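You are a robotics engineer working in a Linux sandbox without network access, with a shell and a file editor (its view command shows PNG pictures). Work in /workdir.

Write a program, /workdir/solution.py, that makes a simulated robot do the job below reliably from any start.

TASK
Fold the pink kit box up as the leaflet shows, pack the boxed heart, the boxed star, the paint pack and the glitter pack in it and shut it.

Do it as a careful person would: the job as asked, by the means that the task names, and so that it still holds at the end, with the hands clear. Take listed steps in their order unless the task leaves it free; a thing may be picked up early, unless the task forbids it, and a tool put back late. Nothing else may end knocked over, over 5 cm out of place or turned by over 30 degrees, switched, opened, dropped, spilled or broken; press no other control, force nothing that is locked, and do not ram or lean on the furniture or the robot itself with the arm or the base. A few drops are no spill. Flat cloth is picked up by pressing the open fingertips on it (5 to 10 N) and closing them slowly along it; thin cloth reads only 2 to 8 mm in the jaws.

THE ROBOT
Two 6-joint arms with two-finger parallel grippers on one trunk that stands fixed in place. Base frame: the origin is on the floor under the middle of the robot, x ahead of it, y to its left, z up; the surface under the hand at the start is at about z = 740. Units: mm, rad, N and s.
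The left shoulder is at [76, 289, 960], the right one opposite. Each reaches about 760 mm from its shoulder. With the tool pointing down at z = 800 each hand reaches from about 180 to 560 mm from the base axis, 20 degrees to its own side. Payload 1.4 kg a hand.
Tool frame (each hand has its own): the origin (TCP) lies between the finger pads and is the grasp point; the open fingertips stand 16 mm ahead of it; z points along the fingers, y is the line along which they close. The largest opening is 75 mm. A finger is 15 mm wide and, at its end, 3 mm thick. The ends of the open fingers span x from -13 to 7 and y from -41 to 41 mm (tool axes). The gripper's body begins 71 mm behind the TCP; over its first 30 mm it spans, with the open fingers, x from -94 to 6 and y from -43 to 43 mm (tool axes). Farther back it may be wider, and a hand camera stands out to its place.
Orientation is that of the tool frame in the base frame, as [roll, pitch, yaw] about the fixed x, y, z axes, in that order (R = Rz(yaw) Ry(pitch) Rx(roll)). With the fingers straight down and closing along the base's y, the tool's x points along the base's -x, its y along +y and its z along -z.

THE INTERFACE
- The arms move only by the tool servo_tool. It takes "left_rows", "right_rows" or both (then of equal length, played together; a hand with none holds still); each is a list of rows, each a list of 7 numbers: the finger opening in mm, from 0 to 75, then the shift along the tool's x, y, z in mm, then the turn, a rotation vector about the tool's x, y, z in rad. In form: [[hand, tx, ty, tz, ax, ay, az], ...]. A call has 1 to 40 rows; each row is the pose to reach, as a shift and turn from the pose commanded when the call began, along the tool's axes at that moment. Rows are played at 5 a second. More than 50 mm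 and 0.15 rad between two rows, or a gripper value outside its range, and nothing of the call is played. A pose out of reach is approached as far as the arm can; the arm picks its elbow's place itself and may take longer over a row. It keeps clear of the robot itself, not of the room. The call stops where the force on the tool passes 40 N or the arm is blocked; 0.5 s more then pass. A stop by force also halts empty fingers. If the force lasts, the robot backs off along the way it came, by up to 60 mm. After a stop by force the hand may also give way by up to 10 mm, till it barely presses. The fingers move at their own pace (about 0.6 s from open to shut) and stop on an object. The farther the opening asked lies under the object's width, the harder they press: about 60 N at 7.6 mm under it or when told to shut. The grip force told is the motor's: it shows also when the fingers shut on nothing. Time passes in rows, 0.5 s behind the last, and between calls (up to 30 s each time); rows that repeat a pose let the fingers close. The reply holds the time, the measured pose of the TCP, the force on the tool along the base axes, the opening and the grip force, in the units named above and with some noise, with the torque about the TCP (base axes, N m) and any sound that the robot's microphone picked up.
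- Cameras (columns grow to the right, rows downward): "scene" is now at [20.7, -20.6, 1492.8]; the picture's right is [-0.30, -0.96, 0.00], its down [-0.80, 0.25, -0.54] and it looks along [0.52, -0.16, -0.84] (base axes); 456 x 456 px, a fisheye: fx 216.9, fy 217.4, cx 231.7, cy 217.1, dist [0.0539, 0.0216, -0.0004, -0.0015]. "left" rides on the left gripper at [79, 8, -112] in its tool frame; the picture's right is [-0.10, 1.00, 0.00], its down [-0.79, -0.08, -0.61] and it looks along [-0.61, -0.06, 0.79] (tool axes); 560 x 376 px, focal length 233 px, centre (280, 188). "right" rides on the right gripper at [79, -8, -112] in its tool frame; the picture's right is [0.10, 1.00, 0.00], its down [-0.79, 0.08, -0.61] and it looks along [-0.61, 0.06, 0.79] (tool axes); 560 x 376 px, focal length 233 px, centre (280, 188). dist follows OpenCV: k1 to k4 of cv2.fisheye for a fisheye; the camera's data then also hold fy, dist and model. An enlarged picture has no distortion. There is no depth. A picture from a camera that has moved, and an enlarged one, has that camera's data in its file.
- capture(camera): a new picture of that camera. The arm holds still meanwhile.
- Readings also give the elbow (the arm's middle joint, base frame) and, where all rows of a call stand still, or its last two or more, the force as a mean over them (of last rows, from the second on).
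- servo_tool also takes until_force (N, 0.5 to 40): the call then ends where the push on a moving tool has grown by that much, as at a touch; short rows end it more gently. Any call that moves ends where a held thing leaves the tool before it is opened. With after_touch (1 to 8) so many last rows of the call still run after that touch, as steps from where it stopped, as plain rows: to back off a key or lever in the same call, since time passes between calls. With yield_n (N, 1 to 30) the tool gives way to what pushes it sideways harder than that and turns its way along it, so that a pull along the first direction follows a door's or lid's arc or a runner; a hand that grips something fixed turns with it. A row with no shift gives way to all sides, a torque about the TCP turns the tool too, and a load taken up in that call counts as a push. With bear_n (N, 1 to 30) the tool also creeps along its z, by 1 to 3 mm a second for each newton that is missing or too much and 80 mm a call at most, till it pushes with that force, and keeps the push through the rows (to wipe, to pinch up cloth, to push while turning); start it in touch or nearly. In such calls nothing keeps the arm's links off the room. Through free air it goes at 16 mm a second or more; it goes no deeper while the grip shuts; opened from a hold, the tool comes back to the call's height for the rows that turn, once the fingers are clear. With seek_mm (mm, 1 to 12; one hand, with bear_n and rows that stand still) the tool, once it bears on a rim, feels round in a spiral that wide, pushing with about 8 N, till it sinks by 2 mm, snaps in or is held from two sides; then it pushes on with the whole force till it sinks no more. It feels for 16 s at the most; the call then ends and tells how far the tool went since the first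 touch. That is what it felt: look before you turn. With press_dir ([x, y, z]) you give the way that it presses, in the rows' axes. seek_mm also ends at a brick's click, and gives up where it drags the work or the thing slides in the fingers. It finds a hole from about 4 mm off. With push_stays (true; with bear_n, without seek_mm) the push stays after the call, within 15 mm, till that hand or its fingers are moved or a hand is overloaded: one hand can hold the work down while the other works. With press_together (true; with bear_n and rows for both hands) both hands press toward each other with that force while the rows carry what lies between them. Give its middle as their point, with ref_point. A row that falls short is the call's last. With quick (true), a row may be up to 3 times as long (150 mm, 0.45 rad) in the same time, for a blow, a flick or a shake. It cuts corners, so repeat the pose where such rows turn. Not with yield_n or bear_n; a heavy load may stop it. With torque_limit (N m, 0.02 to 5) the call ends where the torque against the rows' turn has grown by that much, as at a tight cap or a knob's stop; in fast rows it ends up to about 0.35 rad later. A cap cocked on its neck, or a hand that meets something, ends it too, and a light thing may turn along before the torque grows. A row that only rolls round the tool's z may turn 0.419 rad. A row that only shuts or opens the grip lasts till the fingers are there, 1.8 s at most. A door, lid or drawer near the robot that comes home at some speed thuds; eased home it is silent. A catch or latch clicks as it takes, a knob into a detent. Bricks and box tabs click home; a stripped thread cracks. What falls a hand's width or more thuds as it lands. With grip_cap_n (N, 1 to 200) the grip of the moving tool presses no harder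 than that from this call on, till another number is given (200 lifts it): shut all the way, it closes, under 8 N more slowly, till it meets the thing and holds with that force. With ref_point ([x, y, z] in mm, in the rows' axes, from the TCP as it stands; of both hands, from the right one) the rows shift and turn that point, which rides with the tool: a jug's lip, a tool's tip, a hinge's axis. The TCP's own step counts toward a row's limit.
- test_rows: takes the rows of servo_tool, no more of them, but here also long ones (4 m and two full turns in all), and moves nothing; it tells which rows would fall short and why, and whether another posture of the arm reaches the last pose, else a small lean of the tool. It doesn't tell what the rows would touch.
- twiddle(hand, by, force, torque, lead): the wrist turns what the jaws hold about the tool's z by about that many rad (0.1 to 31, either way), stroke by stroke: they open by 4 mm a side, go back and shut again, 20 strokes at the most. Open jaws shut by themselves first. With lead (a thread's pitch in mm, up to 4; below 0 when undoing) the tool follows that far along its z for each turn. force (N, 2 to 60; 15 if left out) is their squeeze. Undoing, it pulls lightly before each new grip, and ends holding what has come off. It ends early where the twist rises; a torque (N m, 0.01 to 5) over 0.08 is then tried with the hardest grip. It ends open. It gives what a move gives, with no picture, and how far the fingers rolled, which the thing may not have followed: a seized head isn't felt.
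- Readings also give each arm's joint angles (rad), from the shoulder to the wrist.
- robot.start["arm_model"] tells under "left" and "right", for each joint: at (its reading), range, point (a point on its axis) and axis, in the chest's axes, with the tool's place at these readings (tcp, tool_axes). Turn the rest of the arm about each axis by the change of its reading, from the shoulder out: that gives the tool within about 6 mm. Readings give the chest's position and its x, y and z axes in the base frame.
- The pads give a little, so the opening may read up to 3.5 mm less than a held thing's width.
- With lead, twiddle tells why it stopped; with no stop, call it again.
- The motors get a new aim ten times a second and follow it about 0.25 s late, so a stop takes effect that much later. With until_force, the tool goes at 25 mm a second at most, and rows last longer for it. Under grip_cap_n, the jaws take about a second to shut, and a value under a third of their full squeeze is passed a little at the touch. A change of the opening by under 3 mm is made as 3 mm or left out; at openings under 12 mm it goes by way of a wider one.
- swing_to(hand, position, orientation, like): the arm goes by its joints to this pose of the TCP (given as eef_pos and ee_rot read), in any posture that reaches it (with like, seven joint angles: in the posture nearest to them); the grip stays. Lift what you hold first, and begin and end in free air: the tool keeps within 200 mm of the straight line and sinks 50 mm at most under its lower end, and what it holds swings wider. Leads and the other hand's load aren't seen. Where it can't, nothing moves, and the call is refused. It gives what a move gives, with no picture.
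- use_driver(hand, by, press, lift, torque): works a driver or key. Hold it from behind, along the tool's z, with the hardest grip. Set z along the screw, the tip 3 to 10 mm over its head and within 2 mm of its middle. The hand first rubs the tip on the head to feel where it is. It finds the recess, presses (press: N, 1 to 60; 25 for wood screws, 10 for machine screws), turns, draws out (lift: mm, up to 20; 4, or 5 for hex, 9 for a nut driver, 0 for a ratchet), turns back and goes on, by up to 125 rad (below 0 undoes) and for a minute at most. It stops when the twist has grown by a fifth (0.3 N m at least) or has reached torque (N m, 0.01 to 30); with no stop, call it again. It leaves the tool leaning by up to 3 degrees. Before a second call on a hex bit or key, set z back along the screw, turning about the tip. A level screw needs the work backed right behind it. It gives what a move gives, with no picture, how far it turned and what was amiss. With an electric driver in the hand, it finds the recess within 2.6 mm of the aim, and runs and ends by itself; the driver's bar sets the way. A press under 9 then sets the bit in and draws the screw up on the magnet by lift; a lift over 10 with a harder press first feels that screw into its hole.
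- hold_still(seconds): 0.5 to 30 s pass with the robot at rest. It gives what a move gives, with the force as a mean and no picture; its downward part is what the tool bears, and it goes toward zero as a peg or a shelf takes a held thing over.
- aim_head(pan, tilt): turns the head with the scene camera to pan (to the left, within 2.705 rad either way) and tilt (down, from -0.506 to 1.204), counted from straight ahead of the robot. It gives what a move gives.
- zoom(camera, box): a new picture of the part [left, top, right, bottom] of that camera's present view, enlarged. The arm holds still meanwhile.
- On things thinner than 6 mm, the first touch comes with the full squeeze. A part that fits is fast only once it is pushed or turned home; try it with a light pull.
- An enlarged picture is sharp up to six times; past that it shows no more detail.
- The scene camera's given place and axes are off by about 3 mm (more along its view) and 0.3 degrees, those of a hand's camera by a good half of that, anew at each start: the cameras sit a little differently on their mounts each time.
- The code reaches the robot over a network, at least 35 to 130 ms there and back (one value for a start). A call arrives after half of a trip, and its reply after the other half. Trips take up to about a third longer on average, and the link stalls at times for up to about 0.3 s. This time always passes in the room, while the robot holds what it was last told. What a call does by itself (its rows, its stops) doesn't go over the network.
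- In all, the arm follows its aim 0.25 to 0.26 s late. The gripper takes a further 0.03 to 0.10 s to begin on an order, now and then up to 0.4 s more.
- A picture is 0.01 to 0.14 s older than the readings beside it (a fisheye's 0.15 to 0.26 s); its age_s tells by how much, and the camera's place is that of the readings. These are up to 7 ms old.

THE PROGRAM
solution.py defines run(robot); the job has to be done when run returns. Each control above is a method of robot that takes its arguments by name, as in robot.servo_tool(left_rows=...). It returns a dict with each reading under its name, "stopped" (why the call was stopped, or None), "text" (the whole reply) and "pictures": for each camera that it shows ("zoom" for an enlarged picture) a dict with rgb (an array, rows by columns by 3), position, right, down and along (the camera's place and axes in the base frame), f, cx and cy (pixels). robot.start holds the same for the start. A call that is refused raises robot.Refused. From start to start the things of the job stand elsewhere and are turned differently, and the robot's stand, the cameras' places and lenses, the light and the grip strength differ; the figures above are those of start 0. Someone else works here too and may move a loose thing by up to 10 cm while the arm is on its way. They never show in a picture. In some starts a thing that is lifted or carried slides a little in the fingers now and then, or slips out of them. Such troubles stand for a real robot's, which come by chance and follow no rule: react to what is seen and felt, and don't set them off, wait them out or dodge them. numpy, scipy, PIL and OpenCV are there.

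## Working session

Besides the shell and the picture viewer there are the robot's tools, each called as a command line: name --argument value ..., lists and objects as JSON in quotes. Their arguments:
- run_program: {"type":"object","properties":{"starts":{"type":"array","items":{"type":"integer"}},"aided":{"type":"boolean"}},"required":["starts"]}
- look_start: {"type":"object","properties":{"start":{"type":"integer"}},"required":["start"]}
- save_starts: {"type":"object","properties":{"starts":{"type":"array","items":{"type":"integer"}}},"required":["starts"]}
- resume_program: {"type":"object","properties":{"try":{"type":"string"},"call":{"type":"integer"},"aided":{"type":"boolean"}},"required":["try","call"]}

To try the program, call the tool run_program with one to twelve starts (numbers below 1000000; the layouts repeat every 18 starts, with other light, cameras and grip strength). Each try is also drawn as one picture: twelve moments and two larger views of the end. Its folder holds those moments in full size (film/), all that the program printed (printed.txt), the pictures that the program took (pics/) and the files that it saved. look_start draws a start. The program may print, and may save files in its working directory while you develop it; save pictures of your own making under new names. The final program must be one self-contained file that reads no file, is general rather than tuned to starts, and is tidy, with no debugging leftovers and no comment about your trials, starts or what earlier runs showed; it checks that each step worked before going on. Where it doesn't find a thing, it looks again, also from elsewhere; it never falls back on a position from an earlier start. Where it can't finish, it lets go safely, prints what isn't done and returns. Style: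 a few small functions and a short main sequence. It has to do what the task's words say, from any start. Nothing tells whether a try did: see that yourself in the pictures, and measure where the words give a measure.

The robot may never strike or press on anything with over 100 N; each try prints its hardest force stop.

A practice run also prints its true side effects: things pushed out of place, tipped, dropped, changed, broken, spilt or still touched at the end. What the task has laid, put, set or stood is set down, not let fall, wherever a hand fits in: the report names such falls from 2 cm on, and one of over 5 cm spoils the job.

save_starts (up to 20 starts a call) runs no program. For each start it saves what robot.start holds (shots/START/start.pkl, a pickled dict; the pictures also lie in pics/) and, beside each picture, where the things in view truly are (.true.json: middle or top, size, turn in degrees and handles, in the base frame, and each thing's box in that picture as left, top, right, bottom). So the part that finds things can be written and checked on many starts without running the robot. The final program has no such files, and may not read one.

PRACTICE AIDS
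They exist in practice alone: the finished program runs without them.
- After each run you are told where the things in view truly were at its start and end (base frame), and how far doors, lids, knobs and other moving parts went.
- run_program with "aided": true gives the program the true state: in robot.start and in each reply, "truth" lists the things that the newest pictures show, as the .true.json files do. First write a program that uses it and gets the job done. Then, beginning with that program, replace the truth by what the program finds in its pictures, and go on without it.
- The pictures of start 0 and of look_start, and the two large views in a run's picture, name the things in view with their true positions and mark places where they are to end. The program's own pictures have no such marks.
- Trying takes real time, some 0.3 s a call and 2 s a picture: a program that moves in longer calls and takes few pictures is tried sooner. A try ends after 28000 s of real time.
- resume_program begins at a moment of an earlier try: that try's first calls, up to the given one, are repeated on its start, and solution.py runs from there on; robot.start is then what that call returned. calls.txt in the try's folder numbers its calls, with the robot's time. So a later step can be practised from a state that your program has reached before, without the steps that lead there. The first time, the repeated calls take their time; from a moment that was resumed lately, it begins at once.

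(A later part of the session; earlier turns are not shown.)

```bash
cd /workdir; cat src/d_see.py src/d_true.py
```

```text
PLACE = ["x", "y", "yaw"]
HIDDEN = 195
PINK, GREY = (0.11, 0.38), (-0.25, 0.45)


class View:
    """A picture with its camera."""

    def __init__(self, picture):
        self.rgb = picture["rgb"]  #dev
        self.eye = np.array(picture["position"], float)
        self.R = Rotation.from_matrix(np.array([picture[k] for k in ("right", "down", "along")]).T).as_matrix()
        self.f, self.centre = picture["f"], vec(picture["cx"], picture["cy"]) - 0.5
        rgb = picture["rgb"].astype(np.float32)
        burnt = (rgb[..., 0] > 248) & (rgb[..., 1] < 230)
        rgb[burnt, 0] = np.maximum(255, 1.37 * rgb[burnt, 1])
        log = np.log(cv2.GaussianBlur(rgb, (0, 0), 0.6) + 8)
        self.tint = log[..., ::2] - log[..., 1:2]
        self.pink = self.tint.sum(2)
        self.tint -= np.median(self.tint[self.pink <= max(-0.14, np.percentile(self.pink, 3))], 0)

    def project(self, points):
        c = (points - self.eye) @ self.R
        return self.centre + self.f * c[..., :2] / np.maximum(c[..., 2:], 1)

    def point(self, pixel, height=0):
        """The point at this height over the table that a pixel shows."""
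        ray = self.R @ vec(*(pixel - self.centre), self.f)
        return self.eye + ray * (TABLE + height - self.eye[2]) / ray[2]

    def card(self):
        """For each pixel, from -1 to 1, how much it looks like a face of the card and not like table or cut edge."""
        line = cv2.morphologyEx(self.pink, cv2.MORPH_BLACKHAT, np.ones((7, 7)))
        card = np.clip(np.clip((self.pink - 0.06) / 0.2, -1, 1) - 2 * np.clip((line - 0.1) / 0.1, 0, 1), -1, 1)
        card[max(0, int(self.project(vec(HIDDEN, 0, TABLE))[1])):] = 0
        return card

    def unlike(self, colour):
        """How far each pixel's tint, taken relative to the wood's, lies from this one."""
        return np.linalg.norm(self.tint - np.float32(colour), axis=2)

    def keyed(self, item):
        """The pixels of the item's key colour."""
        return (self.unlike(item.key) < 0.55 * np.linalg.norm(item.key)).astype(np.uint8)

    def goods(self):
        """For each pixel, how much it looks like an item: -1 for table or card, 0.2 for white or grey, 1 for a vivid colour."""
        odd = np.minimum(np.minimum(self.unlike((0, 0)), self.unlike(PINK)), 0.5)
        vivid = np.clip((np.minimum(odd, self.unlike(GREY)) - 0.35) / 0.1, -1, 1)
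        return 0.6 * np.clip((odd - 0.06 - 0.3 * np.maximum(cv2.dilate(odd, np.ones((5, 5))), 0.25)) / 0.08, -1, 1) + 0.4 * vivid


class Fit:
    """Moves a thing till its drawing covers as much of the evidence in a view as it can."""

    def __init__(self, thing, view, evidence):
        self.thing, self.view, self.evidence = thing, view, cv2.resize(evidence, None, fx=2, fy=2)

    def covered(self):
        """Sum and mean of the evidence under the drawing."""
        faces = [(2 * self.view.project(polygon) + 0.5, weight) for polygon, weight in self.thing.faces(self.view.eye)]
        corners, size = np.concatenate([polygon for polygon, _ in faces]), np.array(self.evidence.shape[1::-1])
        low = np.clip(corners.min(0), 0, size - 1).astype(int)
        high = np.clip(corners.max(0) + 2, low + 1, size).astype(int)
        drawing = np.zeros((high - low)[::-1], np.float32)
        for polygon, weight in faces:
            cv2.fillPoly(drawing, [np.rint(16 * (polygon - low)).astype(np.int32)], weight, shift=4)
        total = cv2.sumElems(drawing * self.evidence[low[1]:high[1], low[0]:high[0]])[0]
        return total, total / max(1, cv2.sumElems(drawing)[0])

    def score(self, change):
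        self.thing.pose.update(change)
        return self.covered()[0]

    def choose(self, changes):
        self.thing.pose.update(max(changes, key=self.score))

    def climb(self, keys, steps):
        pose, best = self.thing.pose, self.score({})
        for step in steps:
            before = None
            while best != before:
                before = best
                for key, sign in product(keys, (1, -1)):
                    old = pose[key]
                    score = self.score({key: old + sign * step * {"x": 1, "y": 1, "yaw": self.thing.swing}.get(key, 2)})
                    if score <= best:
                        pose[key] = old
                    best = max(best, score)
        return dict(pose)


def overhead(rig, point, span):
    """An enlarged picture from the head, about span wide at this point."""
    c = (point - rig.head.eye) @ rig.head.R
    middle = rig.head.centre + rig.head.f * np.arctan2(np.hypot(*c[:2]), c[2]) * unit(c[:2])
    half = rig.head.f * np.arctan(span / 2 / np.linalg.norm(c))
    corners = np.clip([*(middle - half), *(middle + half)], 0, len(rig.head.pink))
    return View(rig.robot.zoom(camera="scene", box=corners.tolist())["pictures"]["zoom"])


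def survey(rig):
    """The whole of the table that the hands can reach."""
    return overhead(rig, vec(430, 0, TABLE), 1150)


def blobs(mask):
    """The middles of a mask's patches, the largest first."""
    _, _, stats, middles = cv2.connectedComponentsWithStats(mask.astype(np.uint8))
    return middles[1 + np.argsort(-stats[1:, cv2.CC_STAT_AREA])]


def search_box(view, box):
    """Finds the box anywhere in the view, however it is turned."""
    fit, found = Fit(box, view, view.card()), []
    for pixel, yaw in product(blobs(view.pink > 0.12)[:1], range(0, 360, 24)):
        x, y, _ = view.point(pixel) - spin(yaw) @ vec(0, 45, 0)
        box.pose.update(x=x, y=y, yaw=yaw)
        found.append(fit.climb(PLACE, (16, 8, 4)))
    fit.choose(found or [{}])


def look(rig, box, *parts):
    """Parks the hands and measures where the box is and how far these panels are folded; gives the view."""
    rig.park()
    for _ in range(4):
        before = box.origin
        view = overhead(rig, box.at(0, 45, 15), 500)
        fit = Fit(box, view, view.card())
        fit.climb(PLACE, (8, 4, 2))
        for _ in range(2):
            angles = product(range(0, 130, 3 if len(parts) < 2 else 10), repeat=len(parts))
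            fit.choose([dict(zip(parts, guess)) for guess in angles])
            fit.climb(PLACE + list(parts), (2, 1, 0.5, 0.25))
        report(rig, box, parts, fit)  #dev
        if fit.covered()[1] < 0.3:
            search_box(survey(rig), box)
        elif np.linalg.norm(box.origin - before) < 30:
            return view
    raise Failed("the box is not to be seen")


def spot_item(view, item, within=np.inf):
    """Tries the item's shape on the patches of its key colour; a patch that goes on past the item's ends counts less."""
    fit, found, last = Fit(item, view, view.goods()), [], dict(item.pose)
    tints = [Fit(item, view, view.tint[..., k].copy()) for k in (0, 1)]
    places = [view.point(pixel, 17) for pixel in blobs(cv2.dilate(view.keyed(item), np.ones((3, 3))))]
    for x, y, _ in [p for p in places if 150 < p[0] < 720 and abs(p[1]) < 560 and np.linalg.norm(p - item.origin) < within][:5]:
        trials = []
        for yaw in range(0, 360 if item.label else 180, 30):
            item.pose.update(x=x, y=y, yaw=yaw)
            trials.append(fit.climb(PLACE, (4, 2, 1, 0.5, 0.25)))
        fit.choose(trials)
        pose, miss = dict(item.pose), np.linalg.norm([tint.covered()[1] for tint in tints] - item.mean)
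        if miss < 0.17 + 0.45 * np.linalg.norm(item.mean) and fit.covered()[1] > -0.25:
            for x, y, _ in [item.at(end * item.size[0], 0, 0) for end in (0.7, -0.7)]:
                item.pose.update(x=x, y=y)
                miss += fit.covered()[1] / 4
            found.append((miss, pose))
    item.pose.update(min(found, key=lambda entry: entry[0], default=(0, last))[1])
    return bool(found)


def find_item(rig, item):
    """Finds the item with the head, first on the whole table and then from close by; failing that, with the hands' cameras."""
    rig.park()
    if spot_item(survey(rig), item) and spot_item(overhead(rig, item.origin, 300), item, 60):
        return
    say('not seen by the head', item.name)  #dev
    for arm, y in product(rig.arms, (400, 230, 60)):
        rig.park()
        rig.go(arm, (vec(440, y * arm.sign, TABLE + 170), attitude(0), 0, FREE))
        if spot_item(hand_view(rig, arm), item):
            return rig.park()
    raise Failed(f"the {item.name} is not to be seen")


def blank_outline(box):
    """Points along the flat blank's free edges, and their outward normals."""
    points, normals = [], []
    for line in BLANK:
        for a, b in zip(np.array(line), np.array(line[1:])):
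            n, d = int(np.linalg.norm(b - a) // 6), unit(b - a)
            for k, s in product(range(n), (1, -1)):
                x, y = a + (b - a) * (k + 0.5) / n
                points.append(box.at(s * x, y, CARD))
                normals.append(box.R @ vec(-s * d[1], d[0], 0))
    return np.array(points), np.array(normals)


def edge_offsets(view, u, n, reach):
    """How far along each normal the picture turns from pink to wood, and whether it does."""
    s = np.arange(-reach - 2, reach + 2.01, 0.5)
    q = u[:, None] + s[None, :, None] * n[:, None]
    v = map_coordinates(cv2.GaussianBlur(view.pink, (0, 0), 0.55), [q[..., 1], q[..., 0]], order=1, cval=np.nan)
    s, rows = s[4:-4], np.arange(len(u))
    step = np.nan_to_num(np.where((v[:, :-8] > 0.15) & (v[:, 8:] < -0.1), v[:, :-8] - v[:, 8:], 0))
    slope = np.nan_to_num(v[:, 2:-6] - v[:, 6:-2]) * (step > 0)
    k = np.argmax(slope * (1 - 0.3 * np.abs(s) / reach), 1)
    w = np.maximum(slope - 0.5 * slope[rows, k][:, None], 0) * (np.abs(s - s[k][:, None]) <= 2)
    return (w * s).sum(1) / (w.sum(1) + 1e-9), step[rows, k] > 0.35


def locate_camera(view, box):
    """Moves the view's camera till the flat blank's outline fits; gives the fit's information matrix."""
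    points, normals = blank_outline(box)
    eye0, R0 = view.eye, view.R
    prior = np.diag([1 / 10 ** 2] * 3 + [1 / 60 ** 2] * 3)
    for reach in (35, 30, 25, 18, 12, 8, 5, 4, 3, 3):
        u = view.project(points)
        t = view.project(points + np.cross(UP, normals)) - u
        n = np.c_[t[:, 1], -t[:, 0]] / (np.linalg.norm(t, axis=1)[:, None] + 1e-9)
        n *= np.sign(np.sum(n * (view.project(points + normals) - u), 1))[:, None]
        d, good = edge_offsets(view, u, n, reach)
        if good.sum() < 30:
            return None
        moves = [np.broadcast_to(e, points.shape) for e in np.eye(3)]
        moves += [np.cross(e * 1e-3, points - view.eye) for e in np.eye(3)]
        J = np.array([np.sum((view.project(points - m) - u) * n, 1) for m in moves]).T[good]
        d, x, sofar = d[good], np.zeros(6), np.r_[view.eye - eye0, 1e3 * rotvec(view.R @ R0.T)]
        for _ in range(10):
            w = 1 / ((reach / 5) ** 2 + (d - J @ x) ** 2)
            info = J.T @ (J * w[:, None]) + prior
            x = np.linalg.solve(info, J.T @ (w * d) - prior @ sofar)
        view.eye, view.R = view.eye + x[:3], turn(x[3:] * 1e-3) @ view.R
    return info if np.median(np.abs(d - J @ x)) < 0.5 else None


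def hand_view(rig, arm):
    """A picture of the hand's camera, placed by the calibrated arm."""
    view = View(rig.robot.capture(camera=arm.side)["pictures"][arm.side])
    p0, R0 = arm.seen
    view.mount, view.q = (R0.T @ (view.eye - p0), R0.T @ view.R), arm.q
    view.eye, view.R = camera_pose(arm, view)
    rig.robot.log[-1][2]['cam'] = (view.eye, view.R)  #dev
    return view


def camera_pose(arm, view):
    p, R = arm.bent(view.q)[:2]
    return p + R @ (view.mount[0] + arm.errors[9:]), R @ view.mount[1]


def fit_errors(arm, fits):
    """Joint offsets, base shift and camera shift that explain where the hand's camera was; gives each view's misfit."""
    spread = np.r_[np.radians([0.5, 1, 1, 2, 2, 4]), 8, 8, 8, 1.7, 1.7, 1.7]

    def misses():
        out = []
        for view, info in fits:
            eye, R = camera_pose(arm, view)
            noise = np.linalg.inv(info) + np.diag([0.7 ** 2] * 3 + [3.0 ** 2] * 3)
            out.append(np.linalg.solve(np.linalg.cholesky(noise), np.r_[view.eye - eye, 1e3 * rotvec(view.R @ R.T)]))
        return np.concatenate(out + [arm.errors / spread])

    for _ in range(3):
        r, base, J = misses(), arm.errors, []
        for e in np.diag(spread * 0.01):
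            arm.errors = base + e
            J.append((misses() - r) / 0.01)
        arm.errors = base - spread * np.linalg.lstsq(np.array(J).T, r, rcond=None)[0]
    p, R = arm.bent(arm.q_told)[:2]
    arm.aim = p + R @ TIP, R
    return np.sqrt(np.mean(misses()[:-12].reshape(-1, 6) ** 2, 1))


def viewpoints(arm, box):
    """Varied poses from which the hand's camera sees the flat blank."""
    x, y, _ = box.local(vec(380, 50 * arm.sign, TABLE))
    target = box.at(np.clip(x, -130, 130), np.clip(y, -90, 160), 0)
    for yaw, lean, toward, height in ((20, 10, 180, 150), (-20, 25, 90, 110), (45, 35, 45, 100), (90, 20, 130, 110),
                                      (130, 30, 90, 90), (60, 0, 0, 80), (0, 25, -20, 110)):
        R = attitude(-arm.sign * yaw, lean, -arm.sign * toward)
        sight, eye = R @ unit([-0.3, 0, 0.95]), R @ vec(77, 0, -128)
        yield target - sight * (height + eye[2]) / -sight[2] - eye, R, 0


def calibrate(rig, arm, box):
    """Learns the arm's errors from pictures of the flat blank; tells whether they agree."""
    arm.errors, fits, misfit = np.zeros(12), [], []
    for pose in viewpoints(arm, box):
        if arm.strain([pose]) < 30:
            rig.go(arm, pose)
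            view = hand_view(rig, arm)
            info = locate_camera(view, box)
            if info is not None:
                fits.append((view, info))
                misfit = fit_errors(arm, fits)
    while len(fits) > 4 and max(misfit) > 2.5:
        del fits[np.argmax(misfit)]
        misfit = fit_errors(arm, fits)
    say(arm.side, np.round(misfit, 1), np.degrees(arm.errors[:6]).round(1), arm.errors[6:].round(1))  #dev
    return len(fits) >= 4 and max(misfit) <= 2.5
```

```bash
cd /workdir; cat src/e_fold.py
```

```text
class Crease:
    """A crease of the box: a point on it, the way its flap lies when flat and the flap's length."""

    def __init__(self, box, x, y, way, length, height=CARD / 2):
        self.point, self.length, self.bearing = box.at(x, y, height), length, box.yaw + way
        self.out = spin(self.bearing)[:, 0]

    def axes(self, angle):
        """Along the flap and normal to it, when it is folded by this angle."""
        a = np.radians(angle)
        return np.cos(a) * self.out + np.sin(a) * UP, np.cos(a) * UP - np.sin(a) * self.out

    def at(self, angle, radius, under=0.0):
        along, normal = self.axes(angle)
        return self.point + radius * along - under * normal

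    def force(self, angle, size):
        return shove(size * self.axes(angle)[1])

    def tool(self, arm, lean):
        """Fingers that close across the crease and point toward the flap's side by lean."""
        return attitude(arm.heading(self.point, self.bearing + 90), lean, self.bearing)


class Straddle:
    """An open hand astride a crease: one fingertip pins the card behind it, the other's pad takes the flap's edge."""

    def __init__(self, arm, crease, tilt, start):
        self.arm, self.crease, self.tilt, self.start = arm, crease, tilt, start
        self.behind = 68 - crease.length * np.cos(np.radians(start))

    def pose(self, roll, opening, ask, push, on_one=True):
        crease = self.crease
        half = (opening / 2 + 1.5) * crease.axes(roll)[0]
        force = -push * UP - (roll > 0) * push / 6 * crease.out
        return (crease.at(0, -self.behind, -CARD / 2) + half, tilted(crease.tool(self.arm, roll), self.tilt), ask,
                shove(force, -half * on_one))

    def reach(self, angle, radius, under=0.0):
        """From the pinning fingertip to a point on the flap, and that line's slope."""
        way = self.crease.at(angle, radius, under) - self.crease.at(0, -self.behind, -CARD / 2)
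        return way, np.degrees(np.arcsin(unit(way)[2]))

    def rolled(self, angle, push):
        """The hand rolled about the pinning fingertip till the flap stands at this angle."""
        if angle < 120:
            way, slope = self.reach(angle, self.crease.length)
            most = 38 if 0 < self.start < 35 else 30
            roll = min(most, slope - max(0, self.reach(self.start, self.crease.length)[1] - 2)) if angle < 110 else 30
        else:
            way, roll = self.reach(angle, self.behind / 2, 2.8)
        opening = way @ self.crease.axes(roll)[0] - 1.5
        return self.pose(roll, opening, max(12, opening - np.interp(angle, [80, 110], [10, 3])), push, angle < 160)


def easiest(options, strain):
    """The first option that suits the arm, or else the one that suits it best."""
    tried = []
    for option in options:
        tried.append((strain(option), option))
        if tried[-1][0] < 1:
            break
    return min(tried, key=lambda entry: entry[0])[1]


def creases(box, panel):
    """The places along a flat-lying panel's crease at which a hand can take it, the best first."""
    if panel == "flap":
        return [Crease(box, x, 221, 90, 36.5) for x in (0, 20, -20)]
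    name, s = panel
    if name == "wing":
        return [Crease(box, s * 83, 177, 90 - 90 * s, 35.5)]
    return [Crease(box, s * 86.5, y, 90 - 90 * s, 45) for y in (0, 18, -18, 36, -36)]


def pry(rig, box, panel, upto=0, hold=0, press=24, squeeze=13):
    """Bends a panel up by one stage. The pad keeps its edge only so far, so a flat one takes three stages to fold."""
    now = box.pose[panel]
    start, upto, hold = (0, 57, 0) if now < 15 else (26, 84, 0) if now < 35 else (43, upto, hold)
    places = creases(box, panel)
    arms = sorted(rig.arms, key=lambda arm: np.linalg.norm(places[0].point - arm.points[0]))
    options = [Straddle(arm, crease, tilt, start) for tilt in (0, 10, -10, 20, -20, 30) for crease in places for arm in arms]
    hand = easiest(options, lambda o: o.arm.strain([o.rolled(a, 0) for a in range(start, upto, 15)]))
    arm = hand.arm
    say('pry', panel, start, arm.side, 'tilt', hand.tilt, box.local(hand.crease.point))  #dev
    tip, R = hand.pose(2 if start else -2.5, 74.5, 0, 0)[:2]
    rig.go(arm, (tip + 80 * UP, R, 74.5, FREE), (tip + 40 * UP,), grip_cap_n=squeeze)
    tip = tip + rig.track(arm, (tip + 30 * UP,)) * vec(1, 1, 0)
    landing = [(tip + 4 * UP,), (tip + UP,), (tip, R, None, shove(-4 * UP))]
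    if start:
        rig.go(arm, *landing, hand.pose(2, 74.5, 74.5, press), step=7)
        tell(arm, box, 'landed')  #dev
    else:
        rig.go(arm, *landing, (tip, R, None, shove(-0.5 * press * UP)), step=7)
        tell(arm, box, 'landed')  #dev
        for ask in np.array([22, 17, 12]) + hand.crease.length - 2.5:
            rig.go(arm, (None, None, ask))
            if arm.opening > ask + 2:
                break
        hand.behind = arm.opening + 1.5 - hand.crease.length
        say('  bite', ask, arm.opening)  #dev
    rig.go(arm, *[hand.rolled(a, press) for a in (start, start, *range(start, upto + 1, 3))])
    tell(arm, box, 'rolled'); snap(rig, box, 'roll')  #dev
    if hold:
        rig.wait(hold)
    back = [hand.rolled(a, 8) for a in range(upto, min(80, (start + upto) // 2 - 10), -10)]
    rig.go(arm, *[(tip, R, min(75, ask + min(20, 4 * k)), push) for k, (tip, R, ask, push) in enumerate(back, 1 if hold else 5)],
           grip_cap_n=200)
    rig.lift_off(arm)


def square(box):
    """Where the sides are folded: straight ahead, the lid toward the robot or away from it, as it lies."""
    yaw = box.yaw + wrap(90 - box.yaw, 180)
    return Frame(395 + 15 * np.sin(np.radians(yaw)), 0, yaw)


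def underway(box, goal):
    """The places that the box passes as it slides to the goal and turns there."""
    middle, places = vec(0, 49, 0), []
    a, b = box.at(*middle), goal.at(*middle)
    for t in np.linspace(0, 1, 13):
        yaw = box.yaw + t * wrap(goal.yaw - box.yaw)
        places.append(Frame(*(a + (b - a) * min(1, 3 * t) - spin(yaw) @ middle)[:2], yaw))
    return places


def sliding(rig, box, goal, grips):
    """Of these grips on the box, the one that takes it farthest toward the goal: the arm, its poses and where they end."""
    def way(arm, point, R):
        return list(takewhile(lambda pose: arm.strain([pose]) < 2, [(place.at(*point), place.R @ R) for place in places]))

    places = underway(box, goal)
    arm, poses = easiest(((arm, way(arm, *grip)) for grip in grips for arm in rig.arms),
                         lambda option: len(places) - len(option[1]))
    say('carry', arm.side, len(poses), box.local(poses[0][0]) if poses else '')  #dev
    if len(poses) < 2:
        raise Failed("no hand reaches the box")
    return arm, poses, places[len(poses) - 1]


def drag(rig, box, goal):
    """Presses the open fingertips on the base and slides the blank toward the goal."""
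    grips = [(vec(0, y, CARD), attitude(yaw)) for y, yaw in product((0, -40, 40), (90, -90, 0, 180))]
    arm, way, end = sliding(rig, box, goal, grips)
    press_on(rig, arm, *way[0], 12, opening=70)
    pull = (way[-1][0] - way[0][0]) / max(10, np.linalg.norm(way[-1][0] - way[0][0]))
    rig.go(arm, *[(tip, R, None, shove(4 * pull - 12 * UP)) for tip, R in way], step=8)
    tell(arm, end, 'dragged')  #dev
    rig.lift_off(arm)
    box.pose.update(end.pose)


def carry(rig, box, goal):
    """Takes the box by a standing side and slides it toward the goal."""
    grips = [(vec(x, y, 26), tilted(attitude(yaw), tilt))
             for tilt, y, x, yaw in product((0, 15, -15), (0, 35, -35), (88, -88), (90, -90))]
    arm, way, end = sliding(rig, box, goal, grips)
    tip, R = way[0]
    outside = tip + box.R[:, 0] * 4 * np.sign(box.local(tip)[0])
    rig.go(arm, (outside + 70 * UP, R, 45, FREE))
    rig.go(arm, (outside,), (tip, R, 20), (None, None, 0), step=15, grip_cap_n=30)
    say('  grip', arm.opening)  #dev
    rig.go(arm, *way, step=15)
    rig.go(arm, (None, None, 35), (None,), (arm.aim[0] + 70 * UP,), grip_cap_n=200)
    box.pose.update(end.pose)


def press_on(rig, arm, point, R, force, opening=0):
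    """Sets the fingertips down on a point and presses there."""
    rig.go(arm, (point + 60 * UP, R, opening, FREE), (point + 20 * UP,))
    point = point + rig.track(arm, (point + 12 * UP,), (point + 6 * UP,)) * vec(1, 1, 0)
    rig.go(arm, (point + 3 * UP,), (point,), (None, None, None, shove(-force * UP)), step=8)
    tell(arm, rig.box, 'press')  #dev


def pin(rig, arm, point, force):
    """Holds flat card down, the hand leaning back to its own side."""
    press_on(rig, arm, point, attitude(-30 * arm.sign, 33, -80 * arm.sign), force)


def fold_ear(rig, box, ear):
    """Takes a standing ear by its faces and swings it in, well past square; the other hand pins the blank."""
    def along(angle):
        return box.R @ vec(-sx * np.sin(np.radians(angle)), sy * np.cos(np.radians(angle)), 0)

    def swung(angle, opening, height=29, out=0):
        tip = box.at(sx * (86.5 + out), sy * 58.5, height) + 40 * along(angle)
        ahead = bearing(tip - arm.points[0])
        return tip, attitude(np.clip(midway + sx * sy * (angle - 75), ahead - 108, ahead + 108)), opening, FREE

    sx, sy = ear[1], -1 if ear[0] == "front ear" else 1
    arm, holder = rig.arms[::-sy]
    pin(rig, holder, box.at(0, -sy * 135, CARD), 15)
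    start = int(box.pose[ear]) if box.pose[ear] > 20 else 0
    midway = arm.heading(box.at(sx * 86.5, sy * 58.5, 0), bearing(along(75)))
    rig.go(arm, swung(start, 44, 85, 5), grip_cap_n=12)
    rig.go(arm, swung(start, 44, 29, 5), swung(start + 10, 20, out=2), swung(start + 20, 12), (None, None, 0), step=15)
    say('ear', ear, arm.opening)  #dev
    rig.go(arm, *[swung(a, 0) for a in range(145, start + 25, -10)[::-1]])
    tell(arm, box); snap(rig, box, 'swung')  #dev
    rig.wait(10)
    rig.go(arm, *[swung(a, 0) for a in range(130, 84, -15)], (None, None, 30), swung(85, 30, 85), grip_cap_n=200)
    rig.lift_off(holder)


def tip_up(rig, box, wall):
    """Tips the box by an ear over its front or back edge, so that the table bends that wall up."""
    def tipped(angle):
        Q = turn(-sy * np.radians(angle) * box.R[:, 0])
        return hinge + Q @ (ear - hinge), Q @ R, 0, shove(-min(7, angle) * UP)

    sy, arm = (-1, rig.left) if wall == "front wall" else (1, rig.right)
    hinge, ear = box.at(0, sy * 61.5, 0), box.at(48, sy * 60, 20)
    R = attitude(arm.heading(ear, box.yaw))
    rig.go(arm, (ear + 70 * UP, R, 36, FREE))
    rig.go(arm, (ear,), (None, None, 0), step=15, grip_cap_n=40)
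    say('tip', wall, arm.opening)  #dev
    rig.go(arm, *map(tipped, range(4, 41, 4)))
    tell(arm, box); snap(rig, box, 'tipped', 560)  #dev
    rig.go(arm, *map(tipped, range(36, -1, -4)), (None, None, 30), (ear + 70 * UP,), grip_cap_n=200)


def raise_front(rig, box):
    """The shut left fingers slide under the low front wall and stand it up."""
    arm, front = rig.left, Crease(box, 0, -61.5, -90, 94.5)
    R = front.tool(arm, -35)
    rig.go(arm, (front.at(0, 110, -70), R, 0, FREE))
    rig.go(arm, (front.at(0, 108, -3),), step=15)
    raising = [(front.at(a, np.interp(a, [8, 40], [85, 77]), 3), R, 0, front.force(a + 20, 4)) for a in range(8, 101, 8)]
    rig.go(arm, (front.at(0, 87, -3),), *raising, step=10)


def catch_front(rig, box):
    """One left finger stands a front wall that has sprung open up again, while the other passes over its inner wall."""
    arm, front = rig.left, Crease(box, 0, -61.5, -90, 94.5)
    half = -29 * front.axes(-58)[0]
    rig.go(arm, (box.at(0, -130, 70) + half, front.tool(arm, -58), 56, FREE))
    rig.go(arm, *[(box.at(0, y, z) + half,) for y, z in ((-120, 18), (-90, 22), (-62, 34))], (None,), step=10)


def rolling(arm, box, angle, slack):
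    """One fingertip leads the inner wall round to this angle, a little outward as it passes the ears; the other backs the wall."""
    top = Crease(box, 0, -58, -90, 42.5, 46.5)
    lean = np.interp(angle, [120, 140, 190, 240], [30, 20, 20, 0])
    lead = top.at(angle, np.interp(angle, [185, 235], [28, 37]), 3)
    back = np.interp(angle, [115, 140, 160, 185, 270], [-45, -88, -88, -63, -61])
    opening = max(0, (box.local(lead)[1] - 1.5 - back) / np.cos(np.radians(lean)))
    half = -(opening / 2 + 1.5) * top.axes(-lean)[0]
    out = slack * np.interp(angle, [140, 165, 190, 215], [0, 1, 1, 0]) * top.out
    force = 8 * top.axes(angle)[1] if angle < 185 else 8 * np.cos(np.radians(angle)) * UP
    return lead - half + out, top.tool(arm, -lean), opening, shove(force, half)


def roll_front(rig, box):
    """Rolls the front wall's inner wall over the ears and squeezes its tabs into their slots; the other hand pins the base."""
    arm, holder = rig.arms
    pin(rig, holder, box.at(0, 20, CARD), 20)
    low = box.pose["front wall"] < 30
    (raise_front if low else catch_front)(rig, box)
    tell(arm, box, 'up'); snap(rig, box, 'up')  #dev
    for begin, slack in ((120, 5) if low else (190, 0), (175, 13), (175, 18)):
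        rig.go(arm, *[rolling(arm, box, a, slack) for a in range(begin, 191, 5)], step=8)
        tell(arm, box, 'a190'); snap(rig, box)  #dev
        rig.go(arm, *[rolling(arm, box, a, slack) for a in range(195, 246, 5)], step=8)
        tell(arm, box, 'a245'); snap(rig, box)  #dev
        if arm.where()[0][2] < TABLE + 28:
            break
    else:
        raise Failed("the ears are in the inner wall's way")
    rig.go(arm, (box.at(0, -49, 9), None, 26, shove(-8 * UP)), (None,))
    tell(arm, box, 'low'); snap(rig, box)  #dev
    rig.wait(5)
    rig.go(arm, (box.at(0, -56, 11), None, 0, shove(-16 * UP)), grip_cap_n=20)
    tell(arm, box, 'pinch'); snap(rig, box)  #dev
    rig.go(arm, *[(box.at(0, -57, 11), None, 0, shove(-force * UP)) for force in range(16, -1, -2)], grip_cap_n=200)
    tell(arm, box, 'squeezed'); snap(rig, box)  #dev
    for squeeze in (18, 30):
        if not rig.clicks:
            rig.go(arm, (None, None, arm.opening + 5, FREE), (box.at(0, -57, 22),), step=8)
            rig.go(arm, (None, None, 0), (box.at(0, -58, 12), None, 0, shove(-28 * UP)), (None,), (None,), grip_cap_n=squeeze)
            tell(arm, box, 'pushed'); snap(rig, box)  #dev
    rig.go(arm, (None, None, 0, FREE), (None, None, 24), (box.at(0, -58, 80),), grip_cap_n=200)
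    rig.lift_off(holder)


def flatten_top(rig, box):
    """Presses the front wall's top down square, so that the lid's flap can pass over it."""
    press_on(rig, rig.left, box.at(0, -58, 49), attitude(rig.left.heading(box.origin, box.yaw + 90)), 25)
    rig.wait(10)
    rig.lift_off(rig.left)
```

```bash
cd /workdir; cat src/f_pack.py src/g_shut.py src/h_main.py
```

```text
class Hold:
    """How a hand holds an item: the fingertips' place and the tool's axes in the item's frame, and the width between the pads."""

    def __init__(self, arm, item, yaw, tilt):
        self.arm, self.width = arm, item.size[0 if yaw % 180 else 1]
        self.point, self.R = vec(0, 0, 4), tilted(attitude(yaw), tilt)

    def over(self, place, height=0):
        return place.at(*self.point) + height * UP, place.R @ self.R

    def strain(self, *places):
        return sum(self.arm.strain([self.over(place)]) for place in places)

    def full(self):
        return abs(self.arm.opening + 1 - self.width) < 5

    def check(self):
        if not self.full():
            raise Failed("the item is not in the fingers")


def take(rig, item, goals, yaws):
    """Looks at the item from above and grips it so that it can be laid at one of the goals; gives the hold and that goal."""
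    arms = sorted(rig.arms, key=lambda arm: np.linalg.norm(item.origin - arm.points[0]))
    for _ in range(3):
        options = [(Hold(arm, item, yaw + flip, tilt), goal)
                   for tilt, arm, yaw, flip, goal in product((15, 28, 5), arms, yaws, (0, 180), goals)]
        hold, goal = easiest(options, lambda option: option[0].strain(item, option[1]))
        arm, before = hold.arm, Frame(**item.pose)
        rig.go(arm, (*hold.over(item, 110), min(75, hold.width + 30), FREE), hold.over(item, 55))
        if not spot_item(hand_view(rig, arm), item, 130):
            raise Failed(f"the {item.name} is gone")
        item.pose["yaw"], arms = before.yaw + wrap(item.yaw - before.yaw, 180), [arm]
        say('take', item.name, arm.side, hold.width, 'tilt %.0f' % np.degrees(np.arccos(-hold.R[2, 2])), item.origin[:2], item.origin[:2] - before.origin[:2], round(item.yaw - before.yaw), 'strain %.0f' % hold.strain(item, goal))  #dev
        if np.linalg.norm(item.origin - before.origin) < 12 and abs(item.yaw - before.yaw) < 12:
            break
    rig.track(arm, hold.over(item, 40), hold.over(item, 20), hold.over(item))
    tell(arm, item)  #dev
    if arm.where()[0][2] > TABLE + 12:
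        raise Failed(f"the fingers do not get round the {item.name}")
    rig.go(arm, (None, None, 0), grip_cap_n=25)
    hold.check()
    point = item.local(arm.where()[0])
    hold.point = point - hold.R[:, 1] * (hold.R[:, 1] @ point)
    say('  grip', arm.opening, hold.point)  #dev
    return hold, goal


def lay_down(rig, hold, place, heights):
    """Lowers the held item through these heights till it rests, then opens the fingers a little and leaves."""
    arm, trim = hold.arm, FREE[:3]
    for pose in [hold.over(place, height) for height in heights]:
        trim = rig.track(arm, pose, trim=trim)
        hold.check()
        if arm.where()[0][2] > pose[0][2] + 13:
            tell(arm, place, 'stuck')  #dev
            raise Failed("something is in the item's way")
    tell(arm, place, 'laid')  #dev
    rig.go(arm, (None, None, hold.width + 7), grip_cap_n=200)
    rig.go(arm, (arm.aim[0] + 30 * UP,), (arm.aim[0] + 90 * UP,), step=12)


def move_item(rig, item, goal, yaws, height, descent):
    """Carries the item at this height and lays it at the goal. If it does not go down there, it is put back."""
    hold, goal = take(rig, item, [Frame(*goal.origin[:2], goal.yaw + flip) for flip in (0, 180)], yaws)
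    begin, end = [bearing(-(place.R @ hold.R)[:, 0]) for place in (item, goal)]
    halfway = Frame(*(item.origin + goal.origin)[:2] / 2, item.yaw + (end - begin) / 2)
    way = [hold.over(place, height) for place in (item, halfway, goal)]
    try:
        rig.go(hold.arm, *way, step=25)
        hold.check()
        lay_down(rig, hold, goal, descent)
    except Failed:
        if hold.full():
            rig.go(hold.arm, *way[::-1], step=25)
            lay_down(rig, hold, item, (12, -1))
        raise


def awkward(point):
    """By how much a point lies too near or too far for a hand to grip there in any direction."""
    return max(0, 290 - point[0], np.hypot(point[0] - 60, abs(point[1]) - 300) - 460)


def cramped(box, point):
    """By how much a point is awkward or lacks room from the blank: now, on its way and at the work place."""
    gaps = []
    for place in underway(box, square(box)) + underway(square(box), WORK):
        x, y, _ = place.local(point)
        gaps.append(np.hypot(max(0, abs(x) - 131), max(0, abs(y - 49) - 209)))
    return max(awkward(point), 75 - min(gaps))


def bare_spots(view, tolerance):
    """The places on the table that show nothing but wood all around."""
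    odd = cv2.medianBlur(view.unlike((0, 0)), 5)
    around = np.array([vec(x, y, 0) for x, y in product(range(-56, 57, 8), repeat=2) if np.hypot(x, y) < 60])
    spots = [vec(x, y, TABLE) for x, y in product(range(300, 541, 20), range(-540, 541, 20))]
    return [spot for spot in spots
            if np.mean(map_coordinates(odd, view.project(spot + around)[:, ::-1].T, order=1, cval=1) > tolerance) < 0.02]


def free_spot(view, box, item):
    """A bare spot near the item and out of the blank's way. Glare tints the wood, so if there is none, more tint is allowed."""
    for tolerance in (0.2, 0.25, 0.3, 0.35):
        spots = [spot for spot in bare_spots(view, tolerance) if spot[1] * item.origin[1] > 0 and cramped(box, spot) < 8]
        if spots:
            return min(spots, key=lambda spot: 30 * cramped(box, spot) + np.linalg.norm(spot - item.origin))
    raise Failed("there is no bare spot on the table")


def lay_aside(rig, box, item):
    spot = free_spot(survey(rig), box, item)
    say('aside', item.name, item.origin[:2], '->', spot[:2], cramped(box, spot))  #dev
    move_item(rig, item, Frame(*spot[:2], 0), (0, 90) if item.size[0] < 60 else (0,), 33, (12, -1))


def put_aside(rig, box, item):
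    """Clears the item away if it lies where the box is to be folded."""
    find_item(rig, item)
    achieve(rig, f"moving the {item.name} aside", lambda: cramped(box, item.origin) < 18,
            lambda: lay_aside(rig, box, item), lambda: find_item(rig, item), 5)


def in_place(view, box, item):
    """Whether the view shows the item's key colour at the item's place in the box."""
    top = [box.at(*item.place + item.size[:2] * share, 20) for share in product(np.linspace(-0.5, 0.5, 15), repeat=2)]
    return map_coordinates(view.keyed(item), view.project(np.array(top))[:, ::-1].T, order=0).mean() > 0.17


def pack(rig, box, item):
    def lay_in():
        if awkward(item.origin) > 18:
            return lay_aside(rig, box, item)
        goal = Frame(*box.at(item.place[0], item.place[1] + next(shifts), 0)[:2], box.yaw)
        move_item(rig, item, goal, (item.across,), 68 if box.local(item.origin)[1] < 60 else 92, (56, 48, 34, 22, 8, 2))

    def check():
        item.packed = in_place(look(rig, box), box, item)
        say('packed?', item.name, item.packed, *[box.local(vec(*t['centre'])) for k, t in rig.robot.truth.items() if k == item.name])  #dev
        if not item.packed:
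            find_item(rig, item)

    shifts = cycle((0, 4, -4))
    check()
    achieve(rig, f"packing the {item.name}", lambda: item.packed, lay_in, check, 7)


def lower_lid(rig, box):
    """The left hand holds a side wall down while the right one pushes the lid up and over, till the wings are in."""
    def raising(angle):
        along, normal = back.axes(max(angle, 62))
        tip = back.at(angle, back.length) - np.interp(angle, [15, 62], [14, 28]) * along - 3 * normal
        return tip, back.tool(arm, -45), 0, back.force(max(angle, 40), 1.5)

    def lowering(angle):
        return lid.at(angle, np.interp(angle, [90, 140], [85, 75]), 3), None, 0, lid.force(angle, 2.8)

    holder, arm = rig.arms
    back, lid = Crease(box, -50, 61.5, 90, 159.5), Crease(box, -50, 61.5, 90, 113.5, 47.3)
    press_on(rig, holder, box.at(-86.5, -38, 46), Crease(box, 0, -61.5, -90, 45).tool(holder, -45), 22)
    rig.go(arm, (back.at(0, 200, -110), back.tool(arm, -45), 0, FREE))
    rig.go(arm, (back.at(0, 190, -6),), (back.at(0, 146, -6),), *map(raising, range(18, 60, 6)), step=12)
    tell(arm, box); snap(rig, box, 'a54', 520)  #dev
    rig.go(arm, *map(raising, range(60, 91, 6)), *map(lowering, range(96, 121, 6)), step=12)
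    tell(arm, box); snap(rig, box, 'a120', 520)  #dev
    rig.go(arm, *map(lowering, range(126, 151, 6)), step=12)
    tell(arm, box); snap(rig, box, 'a150', 520)  #dev
    rig.go(holder, (vec(*holder.where()[0][:2], holder.aim[0][2]),), (None, None, None, FREE), (box.at(-86.5, -110, 90),))
    tell(arm, box); snap(rig, box, 'free', 520)  #dev


def tuck_flap(rig, box):
    """The left fingers straddle the flap's crease and steer the flap in, while the right ones back the box."""
    def steering(angle, bend):
        along, normal = lid.axes(angle + bend)
        on_flap, on_lid = lid.at(angle, 113.5) + 24 * along - 1.3 * normal, lid.at(angle, 88, 1.3)
        on_flap[2] = max(on_flap[2], TABLE + 49)
        across = on_lid - on_flap
        lean = np.degrees(np.arcsin(unit(across)[2]))
        force = np.clip((bend - 53) / 10, 0, 4) * normal + np.interp(angle, [163, 168], [1, 4]) * lid.axes(angle)[1]
        return (on_flap + on_lid) / 2, front.tool(arm, -max(lean, 5)), np.linalg.norm(across), shove(force)

    arm, backing = rig.arms
    lid, front = Crease(box, 30, 61.5, 90, 113.5, 47.3), Crease(box, 30, -61.5, -90, 45)
    tip, R, opening, _ = steering(148, 55)
    rig.go(arm, (tip + box.R @ vec(0, -50, 35), R, opening, FREE), (tip + 15 * UP,))
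    trim = rig.track(arm, (tip + 8 * UP,), (tip + 3 * UP,), steering(149, 56))
    tell(arm, box); snap(rig, box, 'taken')  #dev
    foot = box.at(30, 65, 0)
    rig.go(backing, (backing.aim[0] + box.R @ vec(0, 25, 20), None, 0, FREE), (box.at(30, 100, 60), lid.tool(backing, -17)),
           (foot + box.R @ vec(0, 8, 10),))
    rig.go(backing, (foot + 4 * UP,), (foot,), (None, None, None, shove(-20 * UP)), step=5)
    tell(backing, box); snap(rig, box, 'backed')  #dev
    trim = rig.track(arm, *[steering(*w) for w in ((150, 70), (150, 85), (151, 100), (152, 112), (153, 115), (156, 115), (159, 115))], trim=trim)
    tell(arm, box); snap(rig, box, 'a159')  #dev
    trim = rig.track(arm, *[steering(*w) for w in ((162, 112), (165, 105), (168, 100), (171, 95))], trim=trim)
    tell(arm, box); snap(rig, box, 'a171')  #dev
    rig.track(arm, *[steering(*w) for w in ((175, 90), (178, 88), (181, 88))], trim=trim)
    tell(arm, box); snap(rig, box, 'a181')  #dev
    rig.wait(20)
    rig.lift_off(backing)
    tip = arm.where()[0]
    rig.go(arm, (tip, None, None, FREE), (tip + 8 * UP,), step=2)
    rig.go(arm, (tip + 80 * UP,), step=10)


def attempt(rig, task, step):
    """Runs a step and tells whether it went through; if not, the hands ease off."""
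    try:
        step()
        return True
    except (Failed, rig.robot.Refused) as reason:
        say('!!', task, reason)  #dev
        print(f"Trouble while {task}: {reason}.")
        rig.let_go()
        return False


def achieve(rig, task, done, act, check, tries=4):
    """Acts and checks, again and again, till the task is done."""
    for _ in range(tries):
        if done():
            return
        attempt(rig, task, act)
        if not attempt(rig, task, check):
            check()
    if not done():
        raise Failed(f"{task} did not work")


def fetch(rig, box, goal=WORK, move=carry):
    """Slides the box to a goal. At the work place its front is toward the left arm and its lid toward the right one."""
    achieve(rig, "sliding the box into reach",
            lambda: np.linalg.norm(box.origin - goal.origin) < 25 and abs(wrap(box.yaw - goal.yaw)) < 10,
            lambda: move(rig, box, goal), lambda: look(rig, box))


def fold(rig, box, panel, angle, method, tries=4, **how):
    """Works on a panel till it stays folded by this angle."""
    def act():
        if name == "side":
            fetch(rig, box, square(box), drag)
        else:
            fetch(rig, box)
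        method(rig, box, panel, **how)

    name = panel if isinstance(panel, str) else panel[0]
    achieve(rig, f"folding the {name}", lambda: box.pose[panel] >= angle, act, lambda: look(rig, box, panel), tries)


def get_ready(rig, box):
    """Finds the flat blank and calibrates both arms on it."""
    rig.box = box  #dev
    rig.park()
    rig.robot.aim_head(pan=0.0, tilt=1.1)
    rig.head = View(rig.robot.capture(camera="scene")["pictures"]["scene"])
    search_box(survey(rig), box)
    look(rig, box)
    for arm in rig.arms:
        for _ in range(3):
            before, agreed = box.origin, calibrate(rig, arm, box)
            look(rig, box)
            if agreed and np.linalg.norm(box.origin - before) < 3:
                break
        else:
            raise Failed(f"the {arm.side} arm could not be calibrated")


def make_room(rig, box):
    for item in box.kit:
        put_aside(rig, box, item)
    look(rig, box)


def fold_sides(rig, box):
    for side in (1, -1):
        fold(rig, box, ("side", side), 74, pry, 12, upto=140, hold=15)


def fold_ears(rig, box):
    for ear in product(("front ear", "back ear"), (1, -1)):
        fold(rig, box, ear, 76, fold_ear)


def lock_front(rig, box):
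    def act():
        fetch(rig, box)
        roll_front(rig, box)
        check()
        if box.pose["front wall"] > 78:
            flatten_top(rig, box)

    def check():
        box.pose["wall top"] = 84
        look(rig, box, "front wall", "inner wall")

    fold(rig, box, "front wall", 8, tip_up)
    checkpoint(rig, 'ftip')  #dev
    rig.clicks = 0
    achieve(rig, "locking the front wall", lambda: rig.clicks and box.pose["front wall"] > 78, act, check, 7)
    box.pose.update(dict.fromkeys(["front wall", "wall top", "inner wall", *product(["side", "front ear"], (1, -1))], 90))


def crease_lid(rig, box):
    """Bends the wings in past square and the flap only half way: its spring is what keeps the lid shut."""
    for side in (1, -1):
        fold(rig, box, ("wing", side), 92, pry, 12, upto=165, hold=20)
    checkpoint(rig, 'wings')  #dev
    fold(rig, box, "flap", 35, pry, 8, press=28, squeeze=18)
    fold(rig, box, "back wall", 7, tip_up)


def pack_kit(rig, box):
    for item in box.kit:
        pack(rig, box, item)


def shut(rig, box):
    def act():
        fetch(rig, box)
        lower_lid(rig, box)
        tuck_flap(rig, box)

    def check():
        box.pose.update({"back wall": 89, "lid": 91, "flap": 88})
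        look(rig, box, "back wall", "lid")

    achieve(rig, "shutting the lid", lambda: box.pose["back wall"] + box.pose["lid"] > 176, act, check)


STEPS = {"finding the box": get_ready, "making room": make_room, "folding the sides": fold_sides,
         "folding the ears": fold_ears, "locking the front wall": lock_front, "folding the lid": crease_lid,
         "packing the kit": pack_kit, "shutting the box": shut}


def run(robot):
    rig, box, left = Rig(robot), Box(), list(STEPS)
    while left and attempt(rig, left[0], lambda: STEPS[left[0]](rig, box)):
        del left[0]
    attempt(rig, "clearing the hands", rig.park)
    print("Not done: " + ", ".join(left) + "." if left else "The box is folded, packed and shut.")
```

```bash
cd /workdir; cat src/dev.py e1.py build.py final.py ed.py st.py
```

```text
# ---------------------------------------------------------------- dev only
import pickle, base64, traceback, zlib, time
np.set_printoptions(precision=1, suppress=True, linewidth=170)
QUIET=False
class Rec:
    def __init__(s,robot,n0=0):
        s.r=robot; s.start=robot.start; s.Refused=robot.Refused; s.log=[('start',{},robot.start)]; s.n=n0; s.truth={}; s.cps={}; s.fresh=set(); s.lines=[]; s.note(robot.start)
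    def note(s,r):
        if r.get('truth'): s.fresh={t['name'].replace('pink kit box ','') for t in r['truth']}
        for t in r.get('truth') or []: s.truth[t['name'].replace('pink kit box ','')]=t
    def __getattr__(s,n):
        f=getattr(s.r,n)
        def call(**k):
            r=f(**k); s.n+=1; s.log.append((n,k,r)); s.note(r); r['n']=s.n
            if n=='servo_tool':
                x=[l for l in r['text'].split('\n') if not l.startswith(('left_','right_','chest','head','time')) and 'joints allow' not in l and 'stops so far' not in l]
                if x: say('  !',' | '.join(x)[:200])
            return r
        return call
    def save(s):
        pickle.dump(s.log,open('log.pkl','wb')); pickle.dump(s.cps,open('cps.pkl','wb')); open('dev.txt','w').write('\n'.join(s.lines)+'\n')
REC=None
def say(*a):
    if REC is None: return print(*a)
    REC.lines.append('[%d] '%REC.n+' '.join(str(x) for x in a))
NAMES={'front wall':'front wall','wall top':'wall top','inner wall':'inner wall','back wall':'back wall','lid':'lid','flap':'lid flap'}
for _s,_n in((1,'right'),(-1,'left')):
    NAMES.update({('side',_s):_n+' side',('front ear',_s):_n+' front ear',('back ear',_s):_n+' back ear',('wing',_s):_n+' lid wing'})
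SHORT={'left side':'LS','right side':'RS','left front ear':'LF','right front ear':'RF','left back ear':'LB','right back ear':'RB','front wall':'FW','wall top':'WT','inner wall':'IW','back wall':'BW','lid':'LID','left lid wing':'LW','right lid wing':'RW','lid flap':'FL'}
def report(rig,box,parts,fit):
    T=rig.robot.truth; t=T.get('pink kit box'); p=box.pose; rig.robot.log[-1][2]['fit']=dict(p)
    say('look %s q%.2f'%(vec(p['x'],p['y'],p['yaw']),fit.covered()[1]),'err %s'%vec(p['x']-t['centre'][0],p['y']-t['centre'][1],wrap(p['yaw']-t['yaw'])) if t else '',
        *['%s %.0f/%s'%(SHORT[NAMES[k]],p[k],'%.0f'%T[NAMES[k]]['now'] if NAMES[k] in rig.robot.fresh else '?') for k in parts])
def snap(rig,box,label='',span=440,cam=None):
    if QUIET: return
    overhead(rig,box.at(0,20,20),span); T=rig.robot.truth; seen=rig.robot.fresh
    if 'pink kit box' in T:
        t=T['pink kit box']
        say('%s: box %s %.0f t%.0f |'%(label,vec(*t['centre']).astype(int),t['yaw'],t['tilt']),*['%s%s%.0f'%(v,'=' if k in seen else '~',T[k]['now']) for k,v in SHORT.items() if k in T and abs(T[k]['now'])>1])
    if cam: rig.robot.capture(camera=cam)
def tell(arm,box,label=''):
    say('  ',label,arm.side[0],'aim',box.local(arm.aim[0]),'is',box.local(arm.where()[0]),'F',arm.force@box.R,'o',arm.opening)
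def plain(o,memo):
    if id(o) in memo: return memo[id(o)]
    if type(o).__name__ in('Arm','Frame','View','Box','Item'):
        memo[id(o)]=r={'__c':type(o).__name__}
        r.update({k:plain(v,memo) if type(o).__name__!='View' or k not in('rgb','light','tint','pink') else np.zeros((456,0)) for k,v in o.__dict__.items()}); return r
    if isinstance(o,dict): return {k:plain(v,memo) for k,v in o.items()}
    if isinstance(o,(list,tuple)): return type(o)(plain(v,memo) for v in o)
    return o
def unplain(o,memo):
    if id(o) in memo: return memo[id(o)]
    if isinstance(o,dict) and '__c' in o:
        memo[id(o)]=r=object.__new__(globals()[o['__c']]); r.__dict__.update({k:unplain(v,memo) for k,v in o.items() if k!='__c'}); return r
    if isinstance(o,dict): return {k:unplain(v,memo) for k,v in o.items()}
    if isinstance(o,(list,tuple)): return type(o)(unplain(v,memo) for v in o)
    return o
def checkpoint(rig,name):
    d={k:v for k,v in rig.__dict__.items() if k!='robot'}
    rig.robot.cps[name]=(rig.robot.n,rig.robot.truth.copy(),pickle.dumps(plain(d,{}))); say('== cp',name,'t=%.0f'%(time.time()-T0))
def run(robot):
    global REC,T0
    T0=time.time()
    if RESUME:
        n,truth,d=pickle.loads(base64.b64decode(RESUME)); REC=robot=Rec(robot,n); robot.truth={**truth,**robot.truth}
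        rig=object.__new__(Rig); rig.__dict__.update(unplain(pickle.loads(d),{})); rig.robot=robot
    else:
        REC=robot=Rec(robot); rig=Rig(robot)
    try: experiment(rig); say('DONE')
    except Exception as e:
        say('\n'.join(l[:150] for l in traceback.format_exc().split('\n') if l.startswith('  File') or not l.startswith(' '))[-600:]); print('ERROR',repr(e)[:150])
    finally:
        say('t=%.0f'%(time.time()-T0)); robot.save()
DEVSTEPS=dict(zip('ready aside sides ears front btip packed shut'.split(),STEPS.values()))
def experiment(rig):
    N=list(DEVSTEPS)
    if not FROM: rig.box=Box()
    for n in N[N.index(FROM)+1 if FROM else 0:N.index(UPTO)+1]:
        DEVSTEPS[n](rig,rig.box); checkpoint(rig,n)
"""build.py exp.py upto [run checkpoint [from]] -> solution.py (dev build)"""
import sys,glob,pickle,base64
s=''.join(open(f).read() for f in sorted(glob.glob('src/?_*.py')))+open('src/dev.py').read()+open(sys.argv[1]).read()
res=None; frm=None
if len(sys.argv)>3:
    cp=pickle.load(open((glob.glob(f'runs/{sys.argv[3]}/cps.pkl')+glob.glob(f'runs/{sys.argv[3]}*/cps.pkl'))[0],'rb'))[sys.argv[4]]; res=base64.b64encode(pickle.dumps(cp)).decode(); print('resume at call',cp[0]); frm=sys.argv[-1]
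s+=f'\nRESUME={res!r}\nFROM={frm!r}\nUPTO={sys.argv[2]!r}\n'
compile(s,'solution.py','exec'); open('solution.py','w').write(s)
"""final.py -> solution.py without the dev lines"""
import glob
s=''.join(l for f in sorted(glob.glob('src/?_*.py')) for l in open(f) if not l.rstrip().endswith('#dev'))
compile(s,'solution.py','exec'); open('solution.py','w').write(s); open('solution_final.py','w').write(s); print(s.count('\n'),'lines')
def sub(f,a,b,n=1):
    f='/workdir/src/'+f if '/' not in f else f
    s=open(f).read(); assert a in s,(f,a); open(f,'w').write(s.replace(a,b) if n==0 else s.replace(a,b,n))
def span(f,a,b,new):
    f='/workdir/src/'+f
    s=open(f).read(); i=s.index(a); j=s.index(b,i) if b else len(s); open(f,'w').write(s[:i]+new+s[j:])
"""st.py run [from_cp] -> compact status of each start"""
import sys,glob,re
for d in sorted(glob.glob(f'runs/{sys.argv[1]}_*'),key=lambda d:int(re.findall(r'start(\d+)',d)[0])):
    try: T=open(d+'/dev.txt').read().split('\n')
    except Exception: print(d,'no log'); continue
    out=[]; on=len(sys.argv)<3
    for l in T:
        b=re.sub(r'^\[\d+\] ','',l)
        if b.startswith('== cp'):
            on=on or b.split()[2]==sys.argv[2]
            if on: out.append('<%s %s>'%(b.split()[2],l.split(']')[0][1:]))
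        elif not on: continue
        elif b.startswith('look'):
            x=re.sub(r'look \[[^]]*\] q[0-9.-]+ (err \[[^]]*\])? ?','',b)
            if x: out.append(x.replace(' ',''))
        elif b.startswith('!!') or 'Failed' in b or 'Error' in b or b.startswith('DONE') or b.startswith('t=') or b.startswith('not seen'): out.append('{'+b[:110]+'}')
        elif b.startswith('carry'): out.append('carry')
        elif b.startswith('packed?'): out.append(b[8:].replace('  ',' '))
    print(d[5:],' '.join(out),'\n')
```

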